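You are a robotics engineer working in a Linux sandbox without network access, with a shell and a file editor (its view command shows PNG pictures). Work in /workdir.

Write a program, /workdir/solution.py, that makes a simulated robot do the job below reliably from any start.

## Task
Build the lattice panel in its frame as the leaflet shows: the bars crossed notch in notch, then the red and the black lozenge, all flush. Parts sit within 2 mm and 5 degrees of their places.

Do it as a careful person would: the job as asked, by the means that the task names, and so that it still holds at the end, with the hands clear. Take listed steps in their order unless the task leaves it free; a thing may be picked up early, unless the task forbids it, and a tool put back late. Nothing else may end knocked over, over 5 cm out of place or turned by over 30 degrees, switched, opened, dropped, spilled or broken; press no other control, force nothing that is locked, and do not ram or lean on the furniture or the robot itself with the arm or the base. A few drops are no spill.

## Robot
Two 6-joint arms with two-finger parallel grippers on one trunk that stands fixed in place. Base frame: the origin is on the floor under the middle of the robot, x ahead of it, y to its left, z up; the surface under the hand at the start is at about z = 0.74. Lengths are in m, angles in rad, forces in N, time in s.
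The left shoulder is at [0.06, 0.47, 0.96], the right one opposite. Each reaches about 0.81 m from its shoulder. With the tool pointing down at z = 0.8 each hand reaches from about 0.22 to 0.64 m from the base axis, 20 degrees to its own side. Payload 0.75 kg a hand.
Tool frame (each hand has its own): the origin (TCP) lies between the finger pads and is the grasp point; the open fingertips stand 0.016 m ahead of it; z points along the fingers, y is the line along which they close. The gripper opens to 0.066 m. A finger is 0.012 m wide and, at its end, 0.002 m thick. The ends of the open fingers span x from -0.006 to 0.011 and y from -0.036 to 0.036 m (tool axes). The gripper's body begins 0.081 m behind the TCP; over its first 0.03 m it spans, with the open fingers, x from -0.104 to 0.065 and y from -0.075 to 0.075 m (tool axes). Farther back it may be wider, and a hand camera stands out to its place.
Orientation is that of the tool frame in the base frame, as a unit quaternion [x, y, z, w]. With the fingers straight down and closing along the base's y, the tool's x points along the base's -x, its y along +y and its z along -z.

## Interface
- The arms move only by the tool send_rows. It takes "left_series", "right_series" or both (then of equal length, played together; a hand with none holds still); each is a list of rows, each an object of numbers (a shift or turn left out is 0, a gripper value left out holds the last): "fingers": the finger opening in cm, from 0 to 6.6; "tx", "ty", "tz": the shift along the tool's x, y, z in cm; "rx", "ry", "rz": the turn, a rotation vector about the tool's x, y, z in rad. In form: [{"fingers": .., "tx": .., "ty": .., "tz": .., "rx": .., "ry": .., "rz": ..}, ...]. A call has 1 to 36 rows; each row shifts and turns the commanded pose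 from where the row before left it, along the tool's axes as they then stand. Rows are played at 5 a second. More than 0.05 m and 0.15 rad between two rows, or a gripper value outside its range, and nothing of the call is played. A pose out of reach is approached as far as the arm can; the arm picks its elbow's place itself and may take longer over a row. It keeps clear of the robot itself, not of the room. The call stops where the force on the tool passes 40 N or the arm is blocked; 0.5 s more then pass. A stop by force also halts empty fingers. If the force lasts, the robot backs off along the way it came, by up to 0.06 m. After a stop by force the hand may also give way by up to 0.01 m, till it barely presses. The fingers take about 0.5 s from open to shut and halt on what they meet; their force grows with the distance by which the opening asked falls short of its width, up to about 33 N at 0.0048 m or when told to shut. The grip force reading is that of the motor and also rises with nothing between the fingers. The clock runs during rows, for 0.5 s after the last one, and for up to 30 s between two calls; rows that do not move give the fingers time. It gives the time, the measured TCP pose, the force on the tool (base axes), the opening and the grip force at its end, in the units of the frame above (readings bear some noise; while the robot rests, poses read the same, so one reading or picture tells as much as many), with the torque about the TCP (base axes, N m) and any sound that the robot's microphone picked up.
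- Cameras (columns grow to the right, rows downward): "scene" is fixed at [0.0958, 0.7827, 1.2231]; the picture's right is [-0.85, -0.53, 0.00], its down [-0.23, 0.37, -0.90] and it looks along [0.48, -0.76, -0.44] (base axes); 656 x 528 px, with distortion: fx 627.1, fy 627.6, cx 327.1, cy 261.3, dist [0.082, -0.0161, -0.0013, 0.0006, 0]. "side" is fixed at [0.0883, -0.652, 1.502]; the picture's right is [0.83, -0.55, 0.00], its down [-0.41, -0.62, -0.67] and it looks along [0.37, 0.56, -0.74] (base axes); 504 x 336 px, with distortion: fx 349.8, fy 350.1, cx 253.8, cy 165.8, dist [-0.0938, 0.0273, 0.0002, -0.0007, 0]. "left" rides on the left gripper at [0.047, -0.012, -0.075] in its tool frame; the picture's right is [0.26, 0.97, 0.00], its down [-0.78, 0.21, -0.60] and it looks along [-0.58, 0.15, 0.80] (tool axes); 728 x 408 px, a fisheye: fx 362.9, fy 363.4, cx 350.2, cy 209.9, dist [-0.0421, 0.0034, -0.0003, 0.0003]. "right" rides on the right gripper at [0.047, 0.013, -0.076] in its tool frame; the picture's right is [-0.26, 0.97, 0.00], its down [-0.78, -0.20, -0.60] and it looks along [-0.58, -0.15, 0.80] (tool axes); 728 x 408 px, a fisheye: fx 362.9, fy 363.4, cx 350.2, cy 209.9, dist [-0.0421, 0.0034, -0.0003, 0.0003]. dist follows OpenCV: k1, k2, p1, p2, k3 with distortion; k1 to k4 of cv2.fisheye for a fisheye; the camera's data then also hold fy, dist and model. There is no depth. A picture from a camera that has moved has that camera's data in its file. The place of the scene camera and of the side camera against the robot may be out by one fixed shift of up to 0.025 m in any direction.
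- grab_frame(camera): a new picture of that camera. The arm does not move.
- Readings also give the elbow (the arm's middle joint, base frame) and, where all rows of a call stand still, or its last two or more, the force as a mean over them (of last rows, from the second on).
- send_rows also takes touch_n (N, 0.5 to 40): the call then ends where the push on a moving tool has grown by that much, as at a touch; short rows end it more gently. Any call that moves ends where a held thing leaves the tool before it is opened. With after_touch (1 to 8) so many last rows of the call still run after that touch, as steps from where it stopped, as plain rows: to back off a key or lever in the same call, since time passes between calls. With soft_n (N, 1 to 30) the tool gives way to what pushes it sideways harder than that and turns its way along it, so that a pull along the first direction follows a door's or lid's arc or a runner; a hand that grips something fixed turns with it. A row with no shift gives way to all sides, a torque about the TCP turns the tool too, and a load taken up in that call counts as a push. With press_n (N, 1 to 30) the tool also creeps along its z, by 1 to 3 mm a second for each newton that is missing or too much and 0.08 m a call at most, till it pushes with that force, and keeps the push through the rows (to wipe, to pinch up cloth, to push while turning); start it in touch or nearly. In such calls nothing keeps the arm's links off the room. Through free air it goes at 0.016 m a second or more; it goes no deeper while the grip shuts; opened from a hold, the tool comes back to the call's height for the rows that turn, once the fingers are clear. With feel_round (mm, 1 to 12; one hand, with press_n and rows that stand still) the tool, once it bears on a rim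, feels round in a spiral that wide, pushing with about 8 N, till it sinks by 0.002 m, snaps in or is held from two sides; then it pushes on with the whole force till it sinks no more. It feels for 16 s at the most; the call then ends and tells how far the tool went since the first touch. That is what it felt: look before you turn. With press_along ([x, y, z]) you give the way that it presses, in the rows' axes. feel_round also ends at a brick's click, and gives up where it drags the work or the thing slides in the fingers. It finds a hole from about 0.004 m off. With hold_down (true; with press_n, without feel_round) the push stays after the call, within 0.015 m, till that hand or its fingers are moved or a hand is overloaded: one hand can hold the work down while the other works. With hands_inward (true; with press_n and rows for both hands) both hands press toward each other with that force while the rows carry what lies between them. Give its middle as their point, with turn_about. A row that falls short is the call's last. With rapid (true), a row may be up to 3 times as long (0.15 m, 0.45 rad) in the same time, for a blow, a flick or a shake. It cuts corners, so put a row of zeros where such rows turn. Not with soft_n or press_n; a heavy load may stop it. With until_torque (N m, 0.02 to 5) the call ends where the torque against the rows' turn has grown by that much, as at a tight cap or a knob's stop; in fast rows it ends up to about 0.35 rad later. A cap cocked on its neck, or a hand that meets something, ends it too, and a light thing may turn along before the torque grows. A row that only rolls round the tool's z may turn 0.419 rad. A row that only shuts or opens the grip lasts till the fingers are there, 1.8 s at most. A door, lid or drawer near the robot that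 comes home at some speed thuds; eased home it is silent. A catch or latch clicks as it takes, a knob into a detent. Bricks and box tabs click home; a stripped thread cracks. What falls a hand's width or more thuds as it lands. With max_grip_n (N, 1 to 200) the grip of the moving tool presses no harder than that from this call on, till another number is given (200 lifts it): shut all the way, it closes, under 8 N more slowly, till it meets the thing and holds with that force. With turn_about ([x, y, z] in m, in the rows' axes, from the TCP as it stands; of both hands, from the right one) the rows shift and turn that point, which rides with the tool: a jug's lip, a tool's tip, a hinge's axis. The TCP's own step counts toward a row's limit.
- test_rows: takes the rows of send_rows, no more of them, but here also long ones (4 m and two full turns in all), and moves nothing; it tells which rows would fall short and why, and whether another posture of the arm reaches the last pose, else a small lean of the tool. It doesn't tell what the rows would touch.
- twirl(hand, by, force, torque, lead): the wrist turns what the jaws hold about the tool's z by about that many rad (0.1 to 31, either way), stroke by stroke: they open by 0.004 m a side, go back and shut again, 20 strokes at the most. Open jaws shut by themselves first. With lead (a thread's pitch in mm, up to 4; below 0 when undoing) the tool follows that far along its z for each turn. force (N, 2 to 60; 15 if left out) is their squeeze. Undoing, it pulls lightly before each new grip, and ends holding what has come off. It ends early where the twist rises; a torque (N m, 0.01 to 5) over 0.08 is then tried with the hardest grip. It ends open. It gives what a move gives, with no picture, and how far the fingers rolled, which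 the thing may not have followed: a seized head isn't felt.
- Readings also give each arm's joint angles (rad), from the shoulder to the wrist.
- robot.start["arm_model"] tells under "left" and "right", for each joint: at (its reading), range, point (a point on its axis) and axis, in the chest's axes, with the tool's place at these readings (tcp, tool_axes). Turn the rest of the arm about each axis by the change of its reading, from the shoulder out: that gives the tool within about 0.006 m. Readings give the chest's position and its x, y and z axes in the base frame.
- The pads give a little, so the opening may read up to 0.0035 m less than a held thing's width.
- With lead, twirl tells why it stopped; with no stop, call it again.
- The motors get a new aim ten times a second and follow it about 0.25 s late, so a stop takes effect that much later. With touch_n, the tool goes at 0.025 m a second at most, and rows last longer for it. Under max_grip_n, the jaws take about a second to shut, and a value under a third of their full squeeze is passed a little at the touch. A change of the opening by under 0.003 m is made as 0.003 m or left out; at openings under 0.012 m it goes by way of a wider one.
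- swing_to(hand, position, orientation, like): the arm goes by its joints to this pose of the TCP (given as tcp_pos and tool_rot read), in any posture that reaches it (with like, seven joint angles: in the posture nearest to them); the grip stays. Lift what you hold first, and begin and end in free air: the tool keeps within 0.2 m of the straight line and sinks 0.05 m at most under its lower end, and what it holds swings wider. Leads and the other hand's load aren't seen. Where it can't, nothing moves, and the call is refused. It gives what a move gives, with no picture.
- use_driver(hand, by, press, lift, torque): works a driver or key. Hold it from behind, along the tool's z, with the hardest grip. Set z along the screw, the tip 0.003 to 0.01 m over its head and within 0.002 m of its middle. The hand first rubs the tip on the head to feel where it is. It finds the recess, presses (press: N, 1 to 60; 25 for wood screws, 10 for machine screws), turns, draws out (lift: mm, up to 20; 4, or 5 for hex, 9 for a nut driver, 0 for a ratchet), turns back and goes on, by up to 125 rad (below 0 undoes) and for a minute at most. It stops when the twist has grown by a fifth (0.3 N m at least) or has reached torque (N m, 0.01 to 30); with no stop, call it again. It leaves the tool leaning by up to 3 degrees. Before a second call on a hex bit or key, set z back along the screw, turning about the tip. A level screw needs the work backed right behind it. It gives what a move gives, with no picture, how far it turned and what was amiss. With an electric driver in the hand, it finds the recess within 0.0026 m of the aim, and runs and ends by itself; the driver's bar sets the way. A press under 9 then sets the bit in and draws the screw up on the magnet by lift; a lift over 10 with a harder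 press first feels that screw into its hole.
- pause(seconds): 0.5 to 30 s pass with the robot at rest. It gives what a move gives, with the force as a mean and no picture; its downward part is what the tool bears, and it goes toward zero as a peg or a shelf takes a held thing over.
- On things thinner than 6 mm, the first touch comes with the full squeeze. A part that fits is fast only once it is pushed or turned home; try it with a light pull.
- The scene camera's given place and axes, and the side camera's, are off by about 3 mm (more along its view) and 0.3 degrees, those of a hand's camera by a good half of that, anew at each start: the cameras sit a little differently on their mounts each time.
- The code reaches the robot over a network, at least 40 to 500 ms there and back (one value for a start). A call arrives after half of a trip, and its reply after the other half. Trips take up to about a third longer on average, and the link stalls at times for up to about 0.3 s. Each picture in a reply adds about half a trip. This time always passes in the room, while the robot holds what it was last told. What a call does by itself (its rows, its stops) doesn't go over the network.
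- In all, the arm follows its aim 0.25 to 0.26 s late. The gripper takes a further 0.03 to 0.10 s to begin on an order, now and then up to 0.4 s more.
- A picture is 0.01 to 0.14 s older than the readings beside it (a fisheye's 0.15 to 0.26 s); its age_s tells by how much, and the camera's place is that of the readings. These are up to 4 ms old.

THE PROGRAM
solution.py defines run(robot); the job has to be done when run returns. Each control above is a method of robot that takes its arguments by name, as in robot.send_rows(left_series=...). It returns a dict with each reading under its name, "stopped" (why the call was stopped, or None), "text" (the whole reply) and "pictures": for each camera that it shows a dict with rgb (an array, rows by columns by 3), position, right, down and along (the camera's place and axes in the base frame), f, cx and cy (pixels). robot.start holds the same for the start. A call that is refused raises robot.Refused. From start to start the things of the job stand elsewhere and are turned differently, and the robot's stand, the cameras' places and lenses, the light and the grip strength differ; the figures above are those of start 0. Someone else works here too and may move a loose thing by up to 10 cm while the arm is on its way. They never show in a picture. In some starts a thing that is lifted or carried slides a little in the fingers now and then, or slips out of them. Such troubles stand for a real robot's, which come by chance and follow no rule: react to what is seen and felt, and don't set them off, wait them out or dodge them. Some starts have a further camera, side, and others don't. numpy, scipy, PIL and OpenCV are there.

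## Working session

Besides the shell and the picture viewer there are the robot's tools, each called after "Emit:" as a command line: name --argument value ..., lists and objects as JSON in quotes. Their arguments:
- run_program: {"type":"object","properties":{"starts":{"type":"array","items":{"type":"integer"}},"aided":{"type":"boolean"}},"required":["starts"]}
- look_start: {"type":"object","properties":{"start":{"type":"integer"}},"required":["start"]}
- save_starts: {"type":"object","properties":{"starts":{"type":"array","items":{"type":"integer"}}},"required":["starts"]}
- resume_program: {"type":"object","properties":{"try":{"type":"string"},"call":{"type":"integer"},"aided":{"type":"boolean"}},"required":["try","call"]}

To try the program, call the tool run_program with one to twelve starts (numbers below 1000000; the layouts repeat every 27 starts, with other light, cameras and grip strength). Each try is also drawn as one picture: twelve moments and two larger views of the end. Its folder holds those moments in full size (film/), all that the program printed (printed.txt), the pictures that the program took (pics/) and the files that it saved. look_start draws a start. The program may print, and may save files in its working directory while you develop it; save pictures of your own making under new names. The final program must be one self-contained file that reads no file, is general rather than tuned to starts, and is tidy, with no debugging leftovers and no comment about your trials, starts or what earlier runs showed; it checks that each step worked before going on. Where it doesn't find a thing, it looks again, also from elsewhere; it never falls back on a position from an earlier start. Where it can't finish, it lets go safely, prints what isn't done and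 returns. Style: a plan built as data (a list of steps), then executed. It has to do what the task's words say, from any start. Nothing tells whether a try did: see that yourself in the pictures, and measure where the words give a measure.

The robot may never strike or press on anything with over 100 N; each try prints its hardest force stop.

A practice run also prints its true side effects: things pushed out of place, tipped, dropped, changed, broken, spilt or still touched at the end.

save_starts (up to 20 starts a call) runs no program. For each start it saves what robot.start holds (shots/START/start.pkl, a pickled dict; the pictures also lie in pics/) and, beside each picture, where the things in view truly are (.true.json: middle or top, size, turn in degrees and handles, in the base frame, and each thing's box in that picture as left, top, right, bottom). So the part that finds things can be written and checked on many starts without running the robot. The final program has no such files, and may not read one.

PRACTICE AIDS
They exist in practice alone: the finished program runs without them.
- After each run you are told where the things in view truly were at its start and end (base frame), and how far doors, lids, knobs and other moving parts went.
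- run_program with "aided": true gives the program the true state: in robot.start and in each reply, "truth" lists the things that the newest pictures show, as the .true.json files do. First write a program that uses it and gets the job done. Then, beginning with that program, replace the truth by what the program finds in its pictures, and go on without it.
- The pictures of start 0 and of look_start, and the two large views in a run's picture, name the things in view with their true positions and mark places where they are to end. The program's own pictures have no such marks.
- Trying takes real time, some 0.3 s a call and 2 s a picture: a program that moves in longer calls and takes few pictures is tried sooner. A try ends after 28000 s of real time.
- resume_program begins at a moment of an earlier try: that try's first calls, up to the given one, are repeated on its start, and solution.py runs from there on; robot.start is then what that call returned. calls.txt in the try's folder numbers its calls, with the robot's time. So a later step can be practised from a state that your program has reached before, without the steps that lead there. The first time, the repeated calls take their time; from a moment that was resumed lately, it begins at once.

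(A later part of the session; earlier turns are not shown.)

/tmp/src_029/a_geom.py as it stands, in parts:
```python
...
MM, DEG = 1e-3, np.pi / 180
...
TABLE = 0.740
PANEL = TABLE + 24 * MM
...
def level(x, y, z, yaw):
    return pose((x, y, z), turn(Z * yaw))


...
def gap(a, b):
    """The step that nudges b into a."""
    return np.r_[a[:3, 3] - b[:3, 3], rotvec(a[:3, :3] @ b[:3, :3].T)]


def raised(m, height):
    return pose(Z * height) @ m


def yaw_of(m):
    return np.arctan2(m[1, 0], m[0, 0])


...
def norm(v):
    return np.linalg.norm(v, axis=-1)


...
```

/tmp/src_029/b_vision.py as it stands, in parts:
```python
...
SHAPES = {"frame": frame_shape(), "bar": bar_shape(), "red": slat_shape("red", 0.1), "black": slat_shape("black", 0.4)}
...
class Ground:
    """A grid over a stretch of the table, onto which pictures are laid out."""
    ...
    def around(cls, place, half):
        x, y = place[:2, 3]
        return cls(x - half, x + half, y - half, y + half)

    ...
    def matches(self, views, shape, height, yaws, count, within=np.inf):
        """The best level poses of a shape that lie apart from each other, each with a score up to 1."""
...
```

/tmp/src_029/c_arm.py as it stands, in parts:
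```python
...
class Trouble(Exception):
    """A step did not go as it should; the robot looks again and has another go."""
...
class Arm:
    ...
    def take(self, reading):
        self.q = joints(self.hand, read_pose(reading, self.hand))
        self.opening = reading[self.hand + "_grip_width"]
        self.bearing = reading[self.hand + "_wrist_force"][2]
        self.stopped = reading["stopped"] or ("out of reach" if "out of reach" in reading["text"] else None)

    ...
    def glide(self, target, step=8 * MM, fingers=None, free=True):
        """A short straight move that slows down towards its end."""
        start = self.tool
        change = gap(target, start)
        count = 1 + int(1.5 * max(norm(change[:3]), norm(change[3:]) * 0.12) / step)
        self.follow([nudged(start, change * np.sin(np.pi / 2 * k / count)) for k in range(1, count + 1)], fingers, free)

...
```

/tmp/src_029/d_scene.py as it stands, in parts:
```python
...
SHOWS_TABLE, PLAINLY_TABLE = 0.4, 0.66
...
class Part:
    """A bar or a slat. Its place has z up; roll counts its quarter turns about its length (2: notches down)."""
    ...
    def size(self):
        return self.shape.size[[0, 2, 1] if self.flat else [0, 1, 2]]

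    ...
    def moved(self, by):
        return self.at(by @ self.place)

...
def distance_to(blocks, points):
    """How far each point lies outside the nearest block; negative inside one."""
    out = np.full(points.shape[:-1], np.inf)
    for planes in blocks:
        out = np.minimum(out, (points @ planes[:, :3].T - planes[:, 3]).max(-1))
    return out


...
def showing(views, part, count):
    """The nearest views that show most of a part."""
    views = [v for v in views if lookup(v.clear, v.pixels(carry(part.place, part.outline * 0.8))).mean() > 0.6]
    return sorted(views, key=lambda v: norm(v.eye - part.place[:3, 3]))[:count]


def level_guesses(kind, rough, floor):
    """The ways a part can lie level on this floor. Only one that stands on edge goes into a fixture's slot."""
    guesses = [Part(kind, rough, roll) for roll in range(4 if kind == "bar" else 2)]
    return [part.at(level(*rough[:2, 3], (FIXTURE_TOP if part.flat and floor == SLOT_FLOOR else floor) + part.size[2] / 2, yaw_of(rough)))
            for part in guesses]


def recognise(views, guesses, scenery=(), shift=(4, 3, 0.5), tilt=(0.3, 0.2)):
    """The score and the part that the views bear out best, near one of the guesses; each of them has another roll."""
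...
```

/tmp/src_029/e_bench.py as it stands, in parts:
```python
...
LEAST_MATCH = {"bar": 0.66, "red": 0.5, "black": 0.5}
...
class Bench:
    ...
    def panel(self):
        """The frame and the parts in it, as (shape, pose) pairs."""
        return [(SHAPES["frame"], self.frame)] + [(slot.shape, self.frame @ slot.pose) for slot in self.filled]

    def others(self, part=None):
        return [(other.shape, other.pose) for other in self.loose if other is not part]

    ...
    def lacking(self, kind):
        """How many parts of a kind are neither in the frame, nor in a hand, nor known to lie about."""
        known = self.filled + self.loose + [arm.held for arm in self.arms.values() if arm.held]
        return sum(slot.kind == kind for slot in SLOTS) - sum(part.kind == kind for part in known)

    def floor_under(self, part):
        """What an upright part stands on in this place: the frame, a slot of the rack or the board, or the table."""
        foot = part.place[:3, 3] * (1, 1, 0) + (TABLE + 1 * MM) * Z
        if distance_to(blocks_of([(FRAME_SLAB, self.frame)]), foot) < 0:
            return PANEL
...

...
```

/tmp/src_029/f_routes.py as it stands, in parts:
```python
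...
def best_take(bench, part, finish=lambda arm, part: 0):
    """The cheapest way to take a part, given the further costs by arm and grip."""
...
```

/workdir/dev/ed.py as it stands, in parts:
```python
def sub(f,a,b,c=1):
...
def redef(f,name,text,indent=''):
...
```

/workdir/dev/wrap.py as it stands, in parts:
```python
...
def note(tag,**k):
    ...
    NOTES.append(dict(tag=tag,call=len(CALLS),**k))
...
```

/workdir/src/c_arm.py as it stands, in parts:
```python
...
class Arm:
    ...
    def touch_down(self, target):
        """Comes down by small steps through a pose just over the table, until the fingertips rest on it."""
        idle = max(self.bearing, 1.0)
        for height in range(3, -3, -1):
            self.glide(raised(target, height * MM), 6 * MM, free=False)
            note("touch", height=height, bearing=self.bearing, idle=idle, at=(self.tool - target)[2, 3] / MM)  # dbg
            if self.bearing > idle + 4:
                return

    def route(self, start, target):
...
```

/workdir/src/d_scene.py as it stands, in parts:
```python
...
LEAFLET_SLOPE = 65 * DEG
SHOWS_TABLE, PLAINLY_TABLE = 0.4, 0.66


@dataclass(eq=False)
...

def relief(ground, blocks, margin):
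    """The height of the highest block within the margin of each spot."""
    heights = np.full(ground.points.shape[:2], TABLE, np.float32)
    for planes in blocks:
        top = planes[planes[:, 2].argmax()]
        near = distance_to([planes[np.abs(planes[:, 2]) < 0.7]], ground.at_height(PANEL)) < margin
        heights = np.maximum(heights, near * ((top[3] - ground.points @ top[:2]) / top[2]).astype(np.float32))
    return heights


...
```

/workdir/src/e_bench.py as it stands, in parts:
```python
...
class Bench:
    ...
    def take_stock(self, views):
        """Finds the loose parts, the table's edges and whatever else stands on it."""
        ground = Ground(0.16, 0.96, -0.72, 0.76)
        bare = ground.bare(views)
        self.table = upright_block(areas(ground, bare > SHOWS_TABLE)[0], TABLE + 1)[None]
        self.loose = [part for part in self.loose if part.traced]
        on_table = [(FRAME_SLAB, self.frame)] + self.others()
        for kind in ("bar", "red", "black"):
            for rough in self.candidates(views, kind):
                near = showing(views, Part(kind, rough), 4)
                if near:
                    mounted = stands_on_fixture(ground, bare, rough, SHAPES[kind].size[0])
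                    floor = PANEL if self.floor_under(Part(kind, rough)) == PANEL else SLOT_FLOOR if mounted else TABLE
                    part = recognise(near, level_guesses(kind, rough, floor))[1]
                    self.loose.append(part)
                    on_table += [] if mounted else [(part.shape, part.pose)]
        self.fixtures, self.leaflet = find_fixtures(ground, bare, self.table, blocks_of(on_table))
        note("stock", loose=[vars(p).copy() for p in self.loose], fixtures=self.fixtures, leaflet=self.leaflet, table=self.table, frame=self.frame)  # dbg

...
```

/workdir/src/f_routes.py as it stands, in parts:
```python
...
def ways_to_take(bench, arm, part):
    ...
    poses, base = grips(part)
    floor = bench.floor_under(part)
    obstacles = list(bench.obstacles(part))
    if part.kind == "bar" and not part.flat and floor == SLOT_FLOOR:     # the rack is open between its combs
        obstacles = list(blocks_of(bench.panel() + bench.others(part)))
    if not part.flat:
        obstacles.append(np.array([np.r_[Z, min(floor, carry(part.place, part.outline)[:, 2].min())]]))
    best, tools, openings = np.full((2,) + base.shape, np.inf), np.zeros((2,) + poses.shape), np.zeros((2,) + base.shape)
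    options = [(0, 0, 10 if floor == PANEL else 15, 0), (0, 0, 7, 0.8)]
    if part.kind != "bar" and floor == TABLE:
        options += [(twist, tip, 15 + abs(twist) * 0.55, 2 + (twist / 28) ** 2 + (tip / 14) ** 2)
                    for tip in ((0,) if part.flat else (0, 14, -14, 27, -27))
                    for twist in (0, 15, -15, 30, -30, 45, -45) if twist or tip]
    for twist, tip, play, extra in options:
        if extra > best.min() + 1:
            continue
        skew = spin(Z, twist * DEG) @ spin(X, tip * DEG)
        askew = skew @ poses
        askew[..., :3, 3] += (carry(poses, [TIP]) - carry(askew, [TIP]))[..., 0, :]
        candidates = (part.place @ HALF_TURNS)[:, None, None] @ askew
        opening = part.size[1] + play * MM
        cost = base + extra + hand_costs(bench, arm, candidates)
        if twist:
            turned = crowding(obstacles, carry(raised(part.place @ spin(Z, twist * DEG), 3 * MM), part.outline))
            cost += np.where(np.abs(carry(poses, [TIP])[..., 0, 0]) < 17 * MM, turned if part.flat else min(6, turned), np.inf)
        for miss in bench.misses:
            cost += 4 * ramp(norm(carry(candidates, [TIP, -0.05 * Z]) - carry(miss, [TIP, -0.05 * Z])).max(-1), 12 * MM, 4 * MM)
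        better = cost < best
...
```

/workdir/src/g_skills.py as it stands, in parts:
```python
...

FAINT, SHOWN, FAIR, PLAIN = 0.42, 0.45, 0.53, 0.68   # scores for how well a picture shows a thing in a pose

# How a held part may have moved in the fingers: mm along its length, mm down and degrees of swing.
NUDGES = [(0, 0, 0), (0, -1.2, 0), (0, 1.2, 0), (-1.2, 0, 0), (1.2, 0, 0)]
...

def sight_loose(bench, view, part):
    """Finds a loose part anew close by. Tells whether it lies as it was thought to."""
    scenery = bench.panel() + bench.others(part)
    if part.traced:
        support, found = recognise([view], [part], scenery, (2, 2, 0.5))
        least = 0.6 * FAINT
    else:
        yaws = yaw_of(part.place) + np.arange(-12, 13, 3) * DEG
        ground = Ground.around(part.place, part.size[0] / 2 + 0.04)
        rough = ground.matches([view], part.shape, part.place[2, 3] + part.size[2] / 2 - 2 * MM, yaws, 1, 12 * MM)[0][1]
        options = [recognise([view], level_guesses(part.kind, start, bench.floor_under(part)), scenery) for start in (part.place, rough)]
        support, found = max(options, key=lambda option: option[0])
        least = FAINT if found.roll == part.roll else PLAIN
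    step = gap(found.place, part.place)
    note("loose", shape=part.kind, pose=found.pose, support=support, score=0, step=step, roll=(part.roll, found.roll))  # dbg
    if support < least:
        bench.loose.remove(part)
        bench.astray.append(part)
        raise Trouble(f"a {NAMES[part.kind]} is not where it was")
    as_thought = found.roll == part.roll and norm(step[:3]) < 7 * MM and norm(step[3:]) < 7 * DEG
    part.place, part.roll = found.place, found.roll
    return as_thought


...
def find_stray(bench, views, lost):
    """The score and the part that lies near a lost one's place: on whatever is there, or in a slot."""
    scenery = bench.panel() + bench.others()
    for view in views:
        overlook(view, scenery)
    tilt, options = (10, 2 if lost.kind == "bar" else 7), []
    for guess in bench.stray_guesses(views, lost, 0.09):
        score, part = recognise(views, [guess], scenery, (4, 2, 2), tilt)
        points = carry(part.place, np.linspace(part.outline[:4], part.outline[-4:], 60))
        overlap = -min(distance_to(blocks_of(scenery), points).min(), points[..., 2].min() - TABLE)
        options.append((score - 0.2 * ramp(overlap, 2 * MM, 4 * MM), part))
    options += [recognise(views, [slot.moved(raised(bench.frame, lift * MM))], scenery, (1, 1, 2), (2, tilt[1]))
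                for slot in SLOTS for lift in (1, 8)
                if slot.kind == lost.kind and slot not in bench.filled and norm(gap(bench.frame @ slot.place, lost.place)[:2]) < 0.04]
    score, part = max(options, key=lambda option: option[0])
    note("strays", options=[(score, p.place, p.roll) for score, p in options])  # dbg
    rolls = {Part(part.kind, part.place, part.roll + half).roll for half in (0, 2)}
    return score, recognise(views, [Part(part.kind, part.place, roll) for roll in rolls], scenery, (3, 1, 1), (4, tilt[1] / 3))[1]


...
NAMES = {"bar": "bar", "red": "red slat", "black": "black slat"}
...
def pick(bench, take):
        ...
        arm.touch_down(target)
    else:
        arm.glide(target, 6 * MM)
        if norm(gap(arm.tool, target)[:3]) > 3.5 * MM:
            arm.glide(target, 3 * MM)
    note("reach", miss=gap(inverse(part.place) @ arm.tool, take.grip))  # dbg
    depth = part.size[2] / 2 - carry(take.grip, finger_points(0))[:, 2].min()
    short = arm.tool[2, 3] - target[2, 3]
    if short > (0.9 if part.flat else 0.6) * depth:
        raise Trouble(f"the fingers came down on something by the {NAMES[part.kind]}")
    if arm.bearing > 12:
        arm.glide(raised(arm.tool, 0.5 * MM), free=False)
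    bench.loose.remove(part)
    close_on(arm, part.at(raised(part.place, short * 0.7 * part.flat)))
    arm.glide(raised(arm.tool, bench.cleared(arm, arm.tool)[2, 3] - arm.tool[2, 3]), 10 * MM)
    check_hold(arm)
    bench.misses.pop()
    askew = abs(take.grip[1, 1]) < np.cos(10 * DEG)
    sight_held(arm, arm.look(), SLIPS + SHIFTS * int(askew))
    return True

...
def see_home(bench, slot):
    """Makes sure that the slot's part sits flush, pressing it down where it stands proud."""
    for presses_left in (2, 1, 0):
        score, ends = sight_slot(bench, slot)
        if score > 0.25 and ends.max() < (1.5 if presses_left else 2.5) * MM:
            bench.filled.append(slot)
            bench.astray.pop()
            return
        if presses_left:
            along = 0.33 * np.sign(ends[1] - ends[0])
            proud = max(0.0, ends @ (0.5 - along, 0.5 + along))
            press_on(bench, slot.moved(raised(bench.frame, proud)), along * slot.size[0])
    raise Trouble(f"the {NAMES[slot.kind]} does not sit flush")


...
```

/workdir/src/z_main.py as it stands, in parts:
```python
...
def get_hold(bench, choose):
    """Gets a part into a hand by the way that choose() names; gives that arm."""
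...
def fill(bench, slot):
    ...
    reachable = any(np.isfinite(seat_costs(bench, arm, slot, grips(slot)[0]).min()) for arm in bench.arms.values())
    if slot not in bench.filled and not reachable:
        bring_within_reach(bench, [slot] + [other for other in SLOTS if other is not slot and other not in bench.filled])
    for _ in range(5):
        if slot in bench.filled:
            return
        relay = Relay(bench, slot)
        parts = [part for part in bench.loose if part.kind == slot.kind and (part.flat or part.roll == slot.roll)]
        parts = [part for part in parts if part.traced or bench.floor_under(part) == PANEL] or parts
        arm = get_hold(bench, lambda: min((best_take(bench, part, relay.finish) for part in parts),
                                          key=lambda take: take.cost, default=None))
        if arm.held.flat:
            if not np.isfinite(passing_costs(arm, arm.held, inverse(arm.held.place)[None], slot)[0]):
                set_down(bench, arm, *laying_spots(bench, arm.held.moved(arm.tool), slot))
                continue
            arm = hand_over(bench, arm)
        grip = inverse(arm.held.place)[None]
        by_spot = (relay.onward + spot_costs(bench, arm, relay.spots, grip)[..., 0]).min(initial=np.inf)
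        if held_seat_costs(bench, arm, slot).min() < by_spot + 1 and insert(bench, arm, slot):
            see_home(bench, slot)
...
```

```bash
cd /workdir && cp -r src /tmp/src_030 && grep -n "SHAPES = \|def bar_shape\|def slat_shape" -A6 src/b_vision.py | head -50; cat > dev/e.py <<'EOF'
from ed import *
sub('f','''    options = [(0, 0, 10 if floor == PANEL else 15, 0), (0, 0, 7, 0.8)]
    if part.kind != "bar" and floor == TABLE:
        options += [(twist, tip, 15 + abs(twist) * 0.55, 2 + (twist / 28) ** 2 + (tip / 14) ** 2)
''','''    options = [(0, 0, 10 if floor == PANEL else 15, 0), (0, 0, 7, 0.8)]     # degrees of twist and tip, mm of play, cost
    if part.kind != "bar" and floor == TABLE:
        options = [(0, 0, 23, 0), (0, 0, 15, 0.2), (0, 0, 7, 1)]
        options += [(twist, tip, 17 + abs(twist) * 0.5, 2 + 3 * part.flat + (twist / 28) ** 2 + (tip / 14) ** 2)
''')
sub('c','''            if self.bearing > idle + 4:
                return
''','''            if self.bearing > idle + 4 + 2 * max(0.0, (self.tool - target)[2, 3] / MM - 2):     # higher up, it may be friction
                return
''')
sub('g','''    if short > (0.9 if part.flat else 0.6) * depth:
        raise Trouble(f"the fingers came down on something by the {NAMES[part.kind]}")
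    if arm.bearing > 12:
        arm.glide(raised(arm.tool, 0.5 * MM), free=False)
''','''    if short > (0.7 if part.flat else 0.6) * depth:
        raise Trouble(f"the fingers came down on something by the {NAMES[part.kind]}")
    if part.flat or arm.bearing > 12:      # fingers that bear on something would jam as they shut
        arm.glide(raised(arm.tool, 1 * MM), free=False)
    note("eased", bearing=arm.bearing, at=(arm.tool - target)[2, 3] / MM, short=short / MM, flat=part.flat)  # dbg
''')
redef('g','sight_loose','''
def sight_loose(bench, view, part):
    """Finds a loose part anew close by. Tells whether it lies as it was thought to."""
    scenery, floor = bench.panel() + bench.others(part), bench.floor_under(part)
    if part.traced:
        support, found = recognise([view], [part], scenery, (2, 2, 0.5))
    else:
        yaws = yaw_of(part.place) + np.arange(-12, 13, 3) * DEG
        ground = Ground.around(part.place, part.size[0] / 2 + 0.04)
        rough = ground.matches([view], part.shape, part.place[2, 3] + part.size[2] / 2 - 2 * MM, yaws, 1, 12 * MM)[0][1]
        options = [recognise([view], level_guesses(part.kind, start, floor), scenery) for start in (part.place, rough)]
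        support, found = max(options, key=lambda option: option[0])
    step = gap(found.place, part.place)
    note("loose", shape=part.kind, pose=found.pose, support=support, score=0, step=step, roll=(part.roll, found.roll))  # dbg
    as_thought = found.roll == part.roll and norm(step[:3]) < 7 * MM and norm(step[3:]) < 7 * DEG
    expected = part.traced or (as_thought and floor == TABLE)
    if support < (TRACE if expected else FAINT if found.roll == part.roll else PLAIN):
        bench.loose.remove(part)
        bench.astray.append(part)
        raise Trouble(f"a {NAMES[part.kind]} is not where it was")
    part.place, part.roll = found.place, found.roll
    return as_thought
''')
sub('g','''FAINT, SHOWN, FAIR, PLAIN = 0.42, 0.45, 0.53, 0.68   # scores for how well a picture shows a thing in a pose

''','')
sub('d','''SHOWS_TABLE, PLAINLY_TABLE = 0.4, 0.66
''','''SHOWS_TABLE, PLAINLY_TABLE = 0.4, 0.66
BARELY, FAINT, SHOWN, FAIR, PLAIN = 0.25, 0.42, 0.45, 0.53, 0.68   # scores for how well a picture shows a thing in a pose
''')
sub('g','TRACE if expected','BARELY if expected')
sub('g','if score > 0.25 and ends','if score > BARELY and ends')
sub('g','''    rolls = {Part(''','''    if part.place[2, 3] - part.size[2] / 2 < TABLE + 2 * MM:     # on the table, it can only lie level
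        part.place = level(*part.place[:2, 3], TABLE + part.size[2] / 2, yaw_of(part.place))
    rolls = {Part(''')
sub('e','''        self.loose = [part for part in self.loose if part.traced]
        on_table''','''        unmoved = [part for part in self.loose if not part.traced and still_there(views, part)]
        self.loose = [part for part in self.loose if part.traced]
        on_table''')
sub('e','for rough in self.candidates(views, kind):','for rough in self.candidates(views, kind, [part.place for part in unmoved if part.kind == kind]):')
redef('e','candidates','''
    def candidates(self, views, kind, sure):
        """The likeliest places of the lacking parts of a kind: first the sure ones, last those where one was looked for in vain."""
        known = sure + [part.place for part in self.loose + [slot.moved(self.frame) for slot in self.filled] if part.kind == kind]
        apart = lambda place, others: all(norm(gap(place, other)[:2]) > 15 * MM for other in others)
        height, step = (TABLE + 24 * MM, 2) if kind == "bar" else (TABLE + 12 * MM, 6)
        found = Ground(0.2, 0.87, -0.7, 0.7).matches(views, SHAPES[kind], height, np.arange(0, 180, step) * DEG, 14)
        found = [place for score, place in found if score > LEAST_MATCH[kind] and place[0, 3] < 0.825
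                 and distance_to(self.table, place[:3, 3]) < 0 and apart(place, known)]
        found.sort(key=lambda place: not apart(place, [part.place for part in self.astray]))
        return (sure + found)[:self.lacking(kind)]
''','    ')
sub('d','''def relief(''','''def still_there(views, part):
    near = showing(views, part, 4)
    score, found = recognise(near, [part], shift=(2, 2, 0.5)) if near else (0, part)
    note("still", kind=part.kind, place=part.place, score=score, step=gap(found.place, part.place))  # dbg
    return score > FAIR and norm(gap(found.place, part.place)[:3]) < 5 * MM


def relief(''')
sub('z','''        parts = [part for part in parts if part.traced or bench.floor_under(part) == PANEL] or parts
        arm = get_hold(bench, lambda: min((best_take(bench, part, relay.finish) for part in parts),
                                          key=lambda take: take.cost, default=None))
''','''        urgent = [part for part in parts if part.traced or bench.floor_under(part) == PANEL]     # they may lie on something
        arm = get_hold(bench, lambda: min((best_take(bench, part, relay.finish) for part in parts),
                                          key=lambda take: take.cost - 20 * (take.part in urgent), default=None))
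''')
EOF
cd dev && python3 e.py && cd .. && ./build.sh && cat dev/q8.py dev/rs.py dev/wrap.py | head -150
```

```text
48:def bar_shape():
49-    cuts = [-119.5, -62.3, -53.7, -4.3, 4.3, 53.7, 62.3, 119.5]
50-    prisms = [box(-119.5, 119.5, -4, 4, -10, 0)] + [box(a, b, -4, 4, 0, 10) for a, b in zip(cuts[::2], cuts[1::2])]
51-    return Shape("bar", (239, 8, 20), prisms, [box(-119.5, 119.5, -4, 4, -10, 10)], 2.5, 4.0)
52-
53-
54:def slat_shape(cue, bevel):
55-    """The bevelled edges mirror the room, so a slat looks a little slimmer than it is."""
56-    tip, side, top = 34.5 - bevel, 3.5 - bevel, 9.5 - bevel
57-    prism = np.array([(-tip, 0), (-31, -side), (31, -side), (tip, 0), (31, side), (-31, side)]) * MM, -top * MM, top * MM
58-    return Shape(cue, (69, 7, 19), [prism], [prism], 1.3, 0.7)
59-
60-
--
77:SHAPES = {"frame": frame_shape(), "bar": bar_shape(), "red": slat_shape("red", 0.1), "black": slat_shape("black", 0.4)}
78:HELD_SHAPES = {**SHAPES, "black": slat_shape("black", 0.1)}     # this close to the camera, the bevels show
79-FINGER_HULLS = [
80-    np.array([(8.3, 0, 15.7), (8.3, 1.8, 15.7), (-1.5, 0, 15.4), (-1.5, 1.8, 15.4), (-28, 7.4, -58), (-28, 28, -58),
81-              (19.5, 26, -39.5), (18.3, 6, -39.5), (18, 28, -60), (19, 8, -60)]) * MM,
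82-    np.array([(17 + 11.5 * np.cos(a), y, -52 + 11.5 * np.sin(a)) for a in np.arange(0, 6.2, 0.62) for y in (7, 29)]
83-             + list(itertools.product((-25, 20), (7, 29), (-60, -85)))) * MM]
84-
2176 solution.py
from ev import *
# around each real trouble: the pick, the readings and the truth
ims=[]
for run in sys.argv[1:]:
    R=Run(run)
    for t in [k for k in R.notes if k['tag']=='trouble' and 'injected' not in k['text'] and 'no such' not in k['text']]:
        p=[k for k in R.notes if k['tag']=='pick' and k['call']<t['call']][-1];h=p['hand']
        L=[k for k in R.notes if k['tag']=='loose' and p['call']<k['call']<=t['call']]
        print(run,t['call'],t['text'][:40],'| pick',p['call'],h,(p['place'][:3,3]*1000).round(),round(yaw_of(p['place'])/DEG),'tip',(carry(p['grip'],TIP)*1000).round(1),'lean',round(np.degrees(np.arctan2(p['grip'][0,2],-p['grip'][2,2]))),'twist %.0f'%np.degrees(np.arccos(abs(p['grip'][1,1]))),'cost %.1f open %.0f'%(p['cost'],p['opening']*1000))
        if L and t['call']-p['call']<16:
            l=L[-1];print('   loose',(l['pose'][:3,3]*1000).round(1),round(yaw_of(l['pose'])/DEG),l['roll'],round(l['support'],2),'truth',[(x['centre'],x['yaw'],x['tilt']) for x in R.calls[l['call']-1]['out'].get('truth',[]) if norm(np.array(x['centre'])-l['pose'][:3,3])<.03])
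            print('   ',[(R.calls[n]['out'][h+'_wrist_force'][2],round(R.calls[n]['out'][h+'_grip_width']*1000,1)) for n in range(l['call'],t['call']) if h+'_grip_width' in R.calls[n]['out']],[round(k['miss'][2]*1000,1) for k in R.notes if k['tag']=='reach' and l['call']<k['call']<=t['call']])
            im=R.drawn(l['call']);cv2.putText(im,run[4:],(80,20),0,.7,(0,255,255),2);ims.append(im[:,100:620])
sheet(ims,4,scale=.85)
from lib import *
import base64
# rs.py RUN CALL main.py [z]: builds solution.py with STATE = the bench at that call
R=Run(sys.argv[1]);c=int(sys.argv[2]);N=[n for n in R.notes if n['call']<=c]
S=[n['state'] for n in N if n['call']==c and 'state' in n]
if S: S=S[-1]
else:
    last=lambda tag:[n for n in N if n['tag']==tag][-1]
    ins=last('insert');st=last('stock');arms={}
    for h in HANDS:
        f=[n for n in N if n['tag']=='follow' and n['hand']==h][-1]
        o=[k['out'] for k in R.calls[:c] if h+'_grip_width' in k.get('out',{})][-1]
        slot=SLOTS[ins['slot']]
        arms[h]=('arm',dict(hand=h,q=f['got'],opening=o[h+'_grip_width'],stopped=None,aim=forward(h,f['wanted']+f['lead']),given_mount=R.given[h],model=('model',vars(R.models[h])),lead_error=np.zeros((2,6)),
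            held=('part',slot.kind,ins['held'],slot.roll) if h==ins['hand'] and ins['call']==c else None))
    fr=last('frame')['pose'] if [n for n in N if n['tag']=='frame'] else last('cal')['frame']
    S=dict(arms=arms,frame=level(*fr[:2,3],PANEL,yaw_of(fr)),home=last('cal')['frame'],filled=[('slot',k) for k in range(ins['slot'])],fixtures=st['fixtures'],leaflet=st['leaflet'],table=st['table'])
open('dev/res.py','w').write('\nSTATE=%r\n'%base64.b64encode(pickle.dumps(S))+(open('src/z_main.py').read() if 'z' in sys.argv[4:] else '')+open(sys.argv[3]).read())
os.system('./build.sh dev/res.py')

NOTES=[];CALLS=[];BENCH=[]
_init=Bench.__init__
def _i(s,*a): _init(s,*a);BENCH.append(s)
Bench.__init__=_i
def enc(v):
    if isinstance(v,Part): return ('slot',SLOTS.index(v)) if v in SLOTS else ('part',v.kind,v.place,v.roll,v.traced)
    if isinstance(v,ArmModel): return ('model',dict(vars(v)))
    if isinstance(v,Arm): return ('arm',{k:enc(x) for k,x in vars(v).items() if k!='robot'})
    if isinstance(v,list): return [enc(x) for x in v]
    if isinstance(v,dict): return {k:enc(x) for k,x in v.items()}
    return v.copy() if isinstance(v,np.ndarray) else v
def dec(v,robot=None):
    if isinstance(v,tuple) and v and isinstance(v[0],str):
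        if v[0]=='slot': return SLOTS[v[1]]
        if v[0]=='part': return Part(*v[1:])
        if v[0]=='model': return ArmModel(**v[1])
        if v[0]=='arm':
            a=Arm.__new__(Arm);a.__dict__.update(dec(v[1]));a.robot=robot;return a
    if isinstance(v,list): return [dec(x,robot) for x in v]
    if isinstance(v,dict): return {k:dec(x,robot) for k,x in v.items()}
    return v
def restore(state,robot):
    import base64,pickle
    b=Bench({});b.__dict__.update(dec(pickle.loads(base64.b64decode(state)),robot));return b
def note(tag,**k):
    if BENCH and tag in('step','pick','insert','set_down','trouble','drag','stock','slide','trace'): k['state']=enc(vars(BENCH[-1]))
    NOTES.append(dict(tag=tag,call=len(CALLS),**k))
class Recorder:
    def __init__(s,robot): s.r=robot;s.start=robot.start;s.Refused=robot.Refused
    def __getattr__(s,name):
        def f(**k):
            try: out=getattr(s.r,name)(**k)
            except s.Refused as e:
                CALLS.append(dict(name=name,args=k,refused=str(e)));raise
            CALLS.append(dict(name=name,args=k,out={a:b for a,b in out.items() if a!='pictures'},pics={c:{a:b for a,b in p.items() if a!='rgb'} for c,p in (out.get('pictures') or {}).items()}))
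            if len(CALLS)%100==0: dump(s)
            return out
        return f
def dump(s):
    import pickle
    pickle.dump(dict(start={a:b for a,b in s.start.items() if a!='pictures'},pics={c:{a:b for a,b in p.items() if a!='rgb'} for c,p in s.start['pictures'].items()},calls=CALLS,notes=NOTES),open('log.pkl','wb'))
_run=run
def run(robot):
    import time,traceback;t=time.time();r=Recorder(robot)
    try: _run(r)
    except Exception: print(traceback.format_exc()[-900:])
    dump(r);print('real %.0f cpu %.0f calls %d'%(time.time()-t,time.process_time(),len(CALLS)))
```

```bash
cd /workdir && cat dev/drops.py && cat src/[a-z]_*.py dev/wrap.py dev/drops.py > solution.py && cat dev/h1.py dev/ev.py | head -70
```

```text
# injected drops: the fingers let go somewhere along a carry
import os as _os
_rng=np.random.default_rng(int(abs(np.random.default_rng().normal())*1e6))
DROPS=[0];_send=Arm.send;_travel=Bench.travel;_work=work_in;ARMED=[0]
def _s(self,rows,fingers=None):
    if ARMED[0] and self.held is not None and holds(self) and len(rows)>2:
        ARMED[0]=0;DROPS[0]+=1;k=len(rows)-1 if _rng.random()<.3 else int(len(rows)*_rng.uniform(.2,1))
        _send(self,rows[:k]+[dict(rows[k],fingers=self.opening*100+.6)]+[{}]);_send(self,[{},{}],0);self.aim=forward(self.hand,self.q)
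        note('dropped',kind=self.held.kind,place=self.tool@self.held.place)
        raise Trouble('injected drop')
    _send(self,rows,fingers)
Arm.send=_s
def _t(self,arm,*a,**k):
    if arm.held is not None and not arm.held.flat and LAST[0]!=len(self.filled) and _rng.random()<P_DROP[arm.held.kind]: ARMED[0]=1;LAST[0]=len(self.filled)
    _travel(self,arm,*a,**k);ARMED[0]=0
LAST=[-1];P_DROP={"bar":.25,"red":.2,"black":.15}
Bench.travel=_t
from lib import *
# compact per-run summary: insertions (heights), slot checks, presses, holds, troubles
for d in sorted(glob.glob('runs/'+sys.argv[1])):
    if not os.path.exists(d+'/log.pkl'): continue
    R=Run(os.path.basename(d));out=[]
    for n in R.notes:
        t=n['tag']
        if t=='step' and n['text'].startswith('fit'): out.append('\n  %d:'%n['call'])
        if t=='pick': out.append('P%s%.0f/%.0f'%(n['hand'][0],carry(n['grip'],TIP)[0]/MM,np.arccos(-n['grip'][2,2].clip(-1,1))/DEG))
        if t=='loose': out.append('%.0f'%(n['support']*100)+('' if n['roll'][0]==n['roll'][1] else 'R!'))
        if t=='held':
            s=n['step'];out.append('h%.0f'%(n['support']*100)+('(%.0f,%.0f|%.0f)'%(s[0]/MM,s[2]/MM,s[4]/DEG) if max(abs(s[0]/MM),abs(s[2]/MM),abs(s[4]/DEG))>2.4 else ''))
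        if t=='insert': out.append('I%d'%n['slot'])
        if t=='height': out.append('%.0f'%(n['at'][2]/MM))
        if t=='stirred': out.append('s%.0f'%(n['at'][2]/MM))
        if t=='slot': out.append('[%.0f %.1f %.1f]'%(max(n['support'])*100,*n['ends']/MM))
        if t=='pressed': out.append('PRESS%.1f'%n['height'])
        if t=='set_down': out.append('D%s'%('rail' if n['spot'][2,3]>.76 else ''))
        if t in('slide','drag','offered'): out.append(t.upper())
        if t=='moved': out.append('MOVED!%s%.0f'%(n['what'],norm(gap(n['m']@n['place'],n['place'])[:3])/MM))
        if t=='traced': out.append('T%.0f'%(n['support']*100))
        if t=='trouble': out.append('!!%d %s!!'%(n['call'],n['text']))
    L=' '.join(out).split('\n')
    import re
    if '-a' not in sys.argv: L=L[:1]+[l for l in L[1:] if '!' in l or 'PRESS' in l or re.search(r' s-?\d',l) or l.count(' I')>1 or l.count(' P')>2 or 'SLIDE' in l or any(max(map(abs,map(int,m)))>4 for m in re.findall(r'\((-?\d+),(-?\d+)\|(-?\d+)\)',l))]
    print(d[5:],'\n'.join(l[:int(os.environ.get('W',420))] for l in L))
from lib import *
# end state by the truth in the log: worst error of each slot's part; and things that moved by themselves
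KIND={'notched lattice bar':'bar','red lacquered slat':'red','black lacquered slat':'black'}
def frames(R): return [(i+1,c['out']['truth']) for i,c in enumerate(R.calls) if c.get('out',{}).get('truth')]
if __name__=='__main__':
  for d in sorted(glob.glob('runs/'+sys.argv[1])):
    if not os.path.exists(d+'/log.pkl'): continue
    R=Run(os.path.basename(d));last={};F0=None
    cal=[n for n in R.notes if n['tag']=='cal']
    y=yaw_of(cal[0]['frame']) if cal else 0
    for i,T in frames(R):
        f=[t for t in T if t['name']=='lattice frame']
        if not f: continue
        f=f[0];F=level(*f['centre'][:2],PANEL,y+wrap(f['yaw']*DEG-y,np.pi/2));y=yaw_of(F);F0=F if F0 is None else F0
        for t in T:
            if t['name'] in KIND:
                p=carry(inverse(F),t['centre'])
                for k,s in enumerate(SLOTS):
                    if s.kind==KIND[t['name']] and norm(p-s.place[:3,3])<.012 and abs(wrap(t['yaw']*DEG-y-yaw_of(s.place),np.pi))<.3:
                        last[k]=(i,(p-s.place[:3,3])/MM,wrap(t['yaw']*DEG-y-yaw_of(s.place),np.pi)/DEG,min(t['tilt'],180-t['tilt']))
    if F0 is None: print(d[5:],'no truth');continue
    print(d[5:],len(last),'seen; oldest',min([v[0] for v in last.values()],default=0),'of',len(R.calls),'max xy %.1f z %.1f yaw %.0f tilt %.0f'%tuple(np.max([(norm(v[1][:2]),v[1][2],abs(v[2]),v[3]) for v in last.values()] or [(0,0,0,0)],0)),'frame moved %.0f mm %.0f deg'%(norm(gap(F,F0)[:2])/MM,gap(F,F0)[5]/DEG),'missing',[k for k in range(18) if k not in last])
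```

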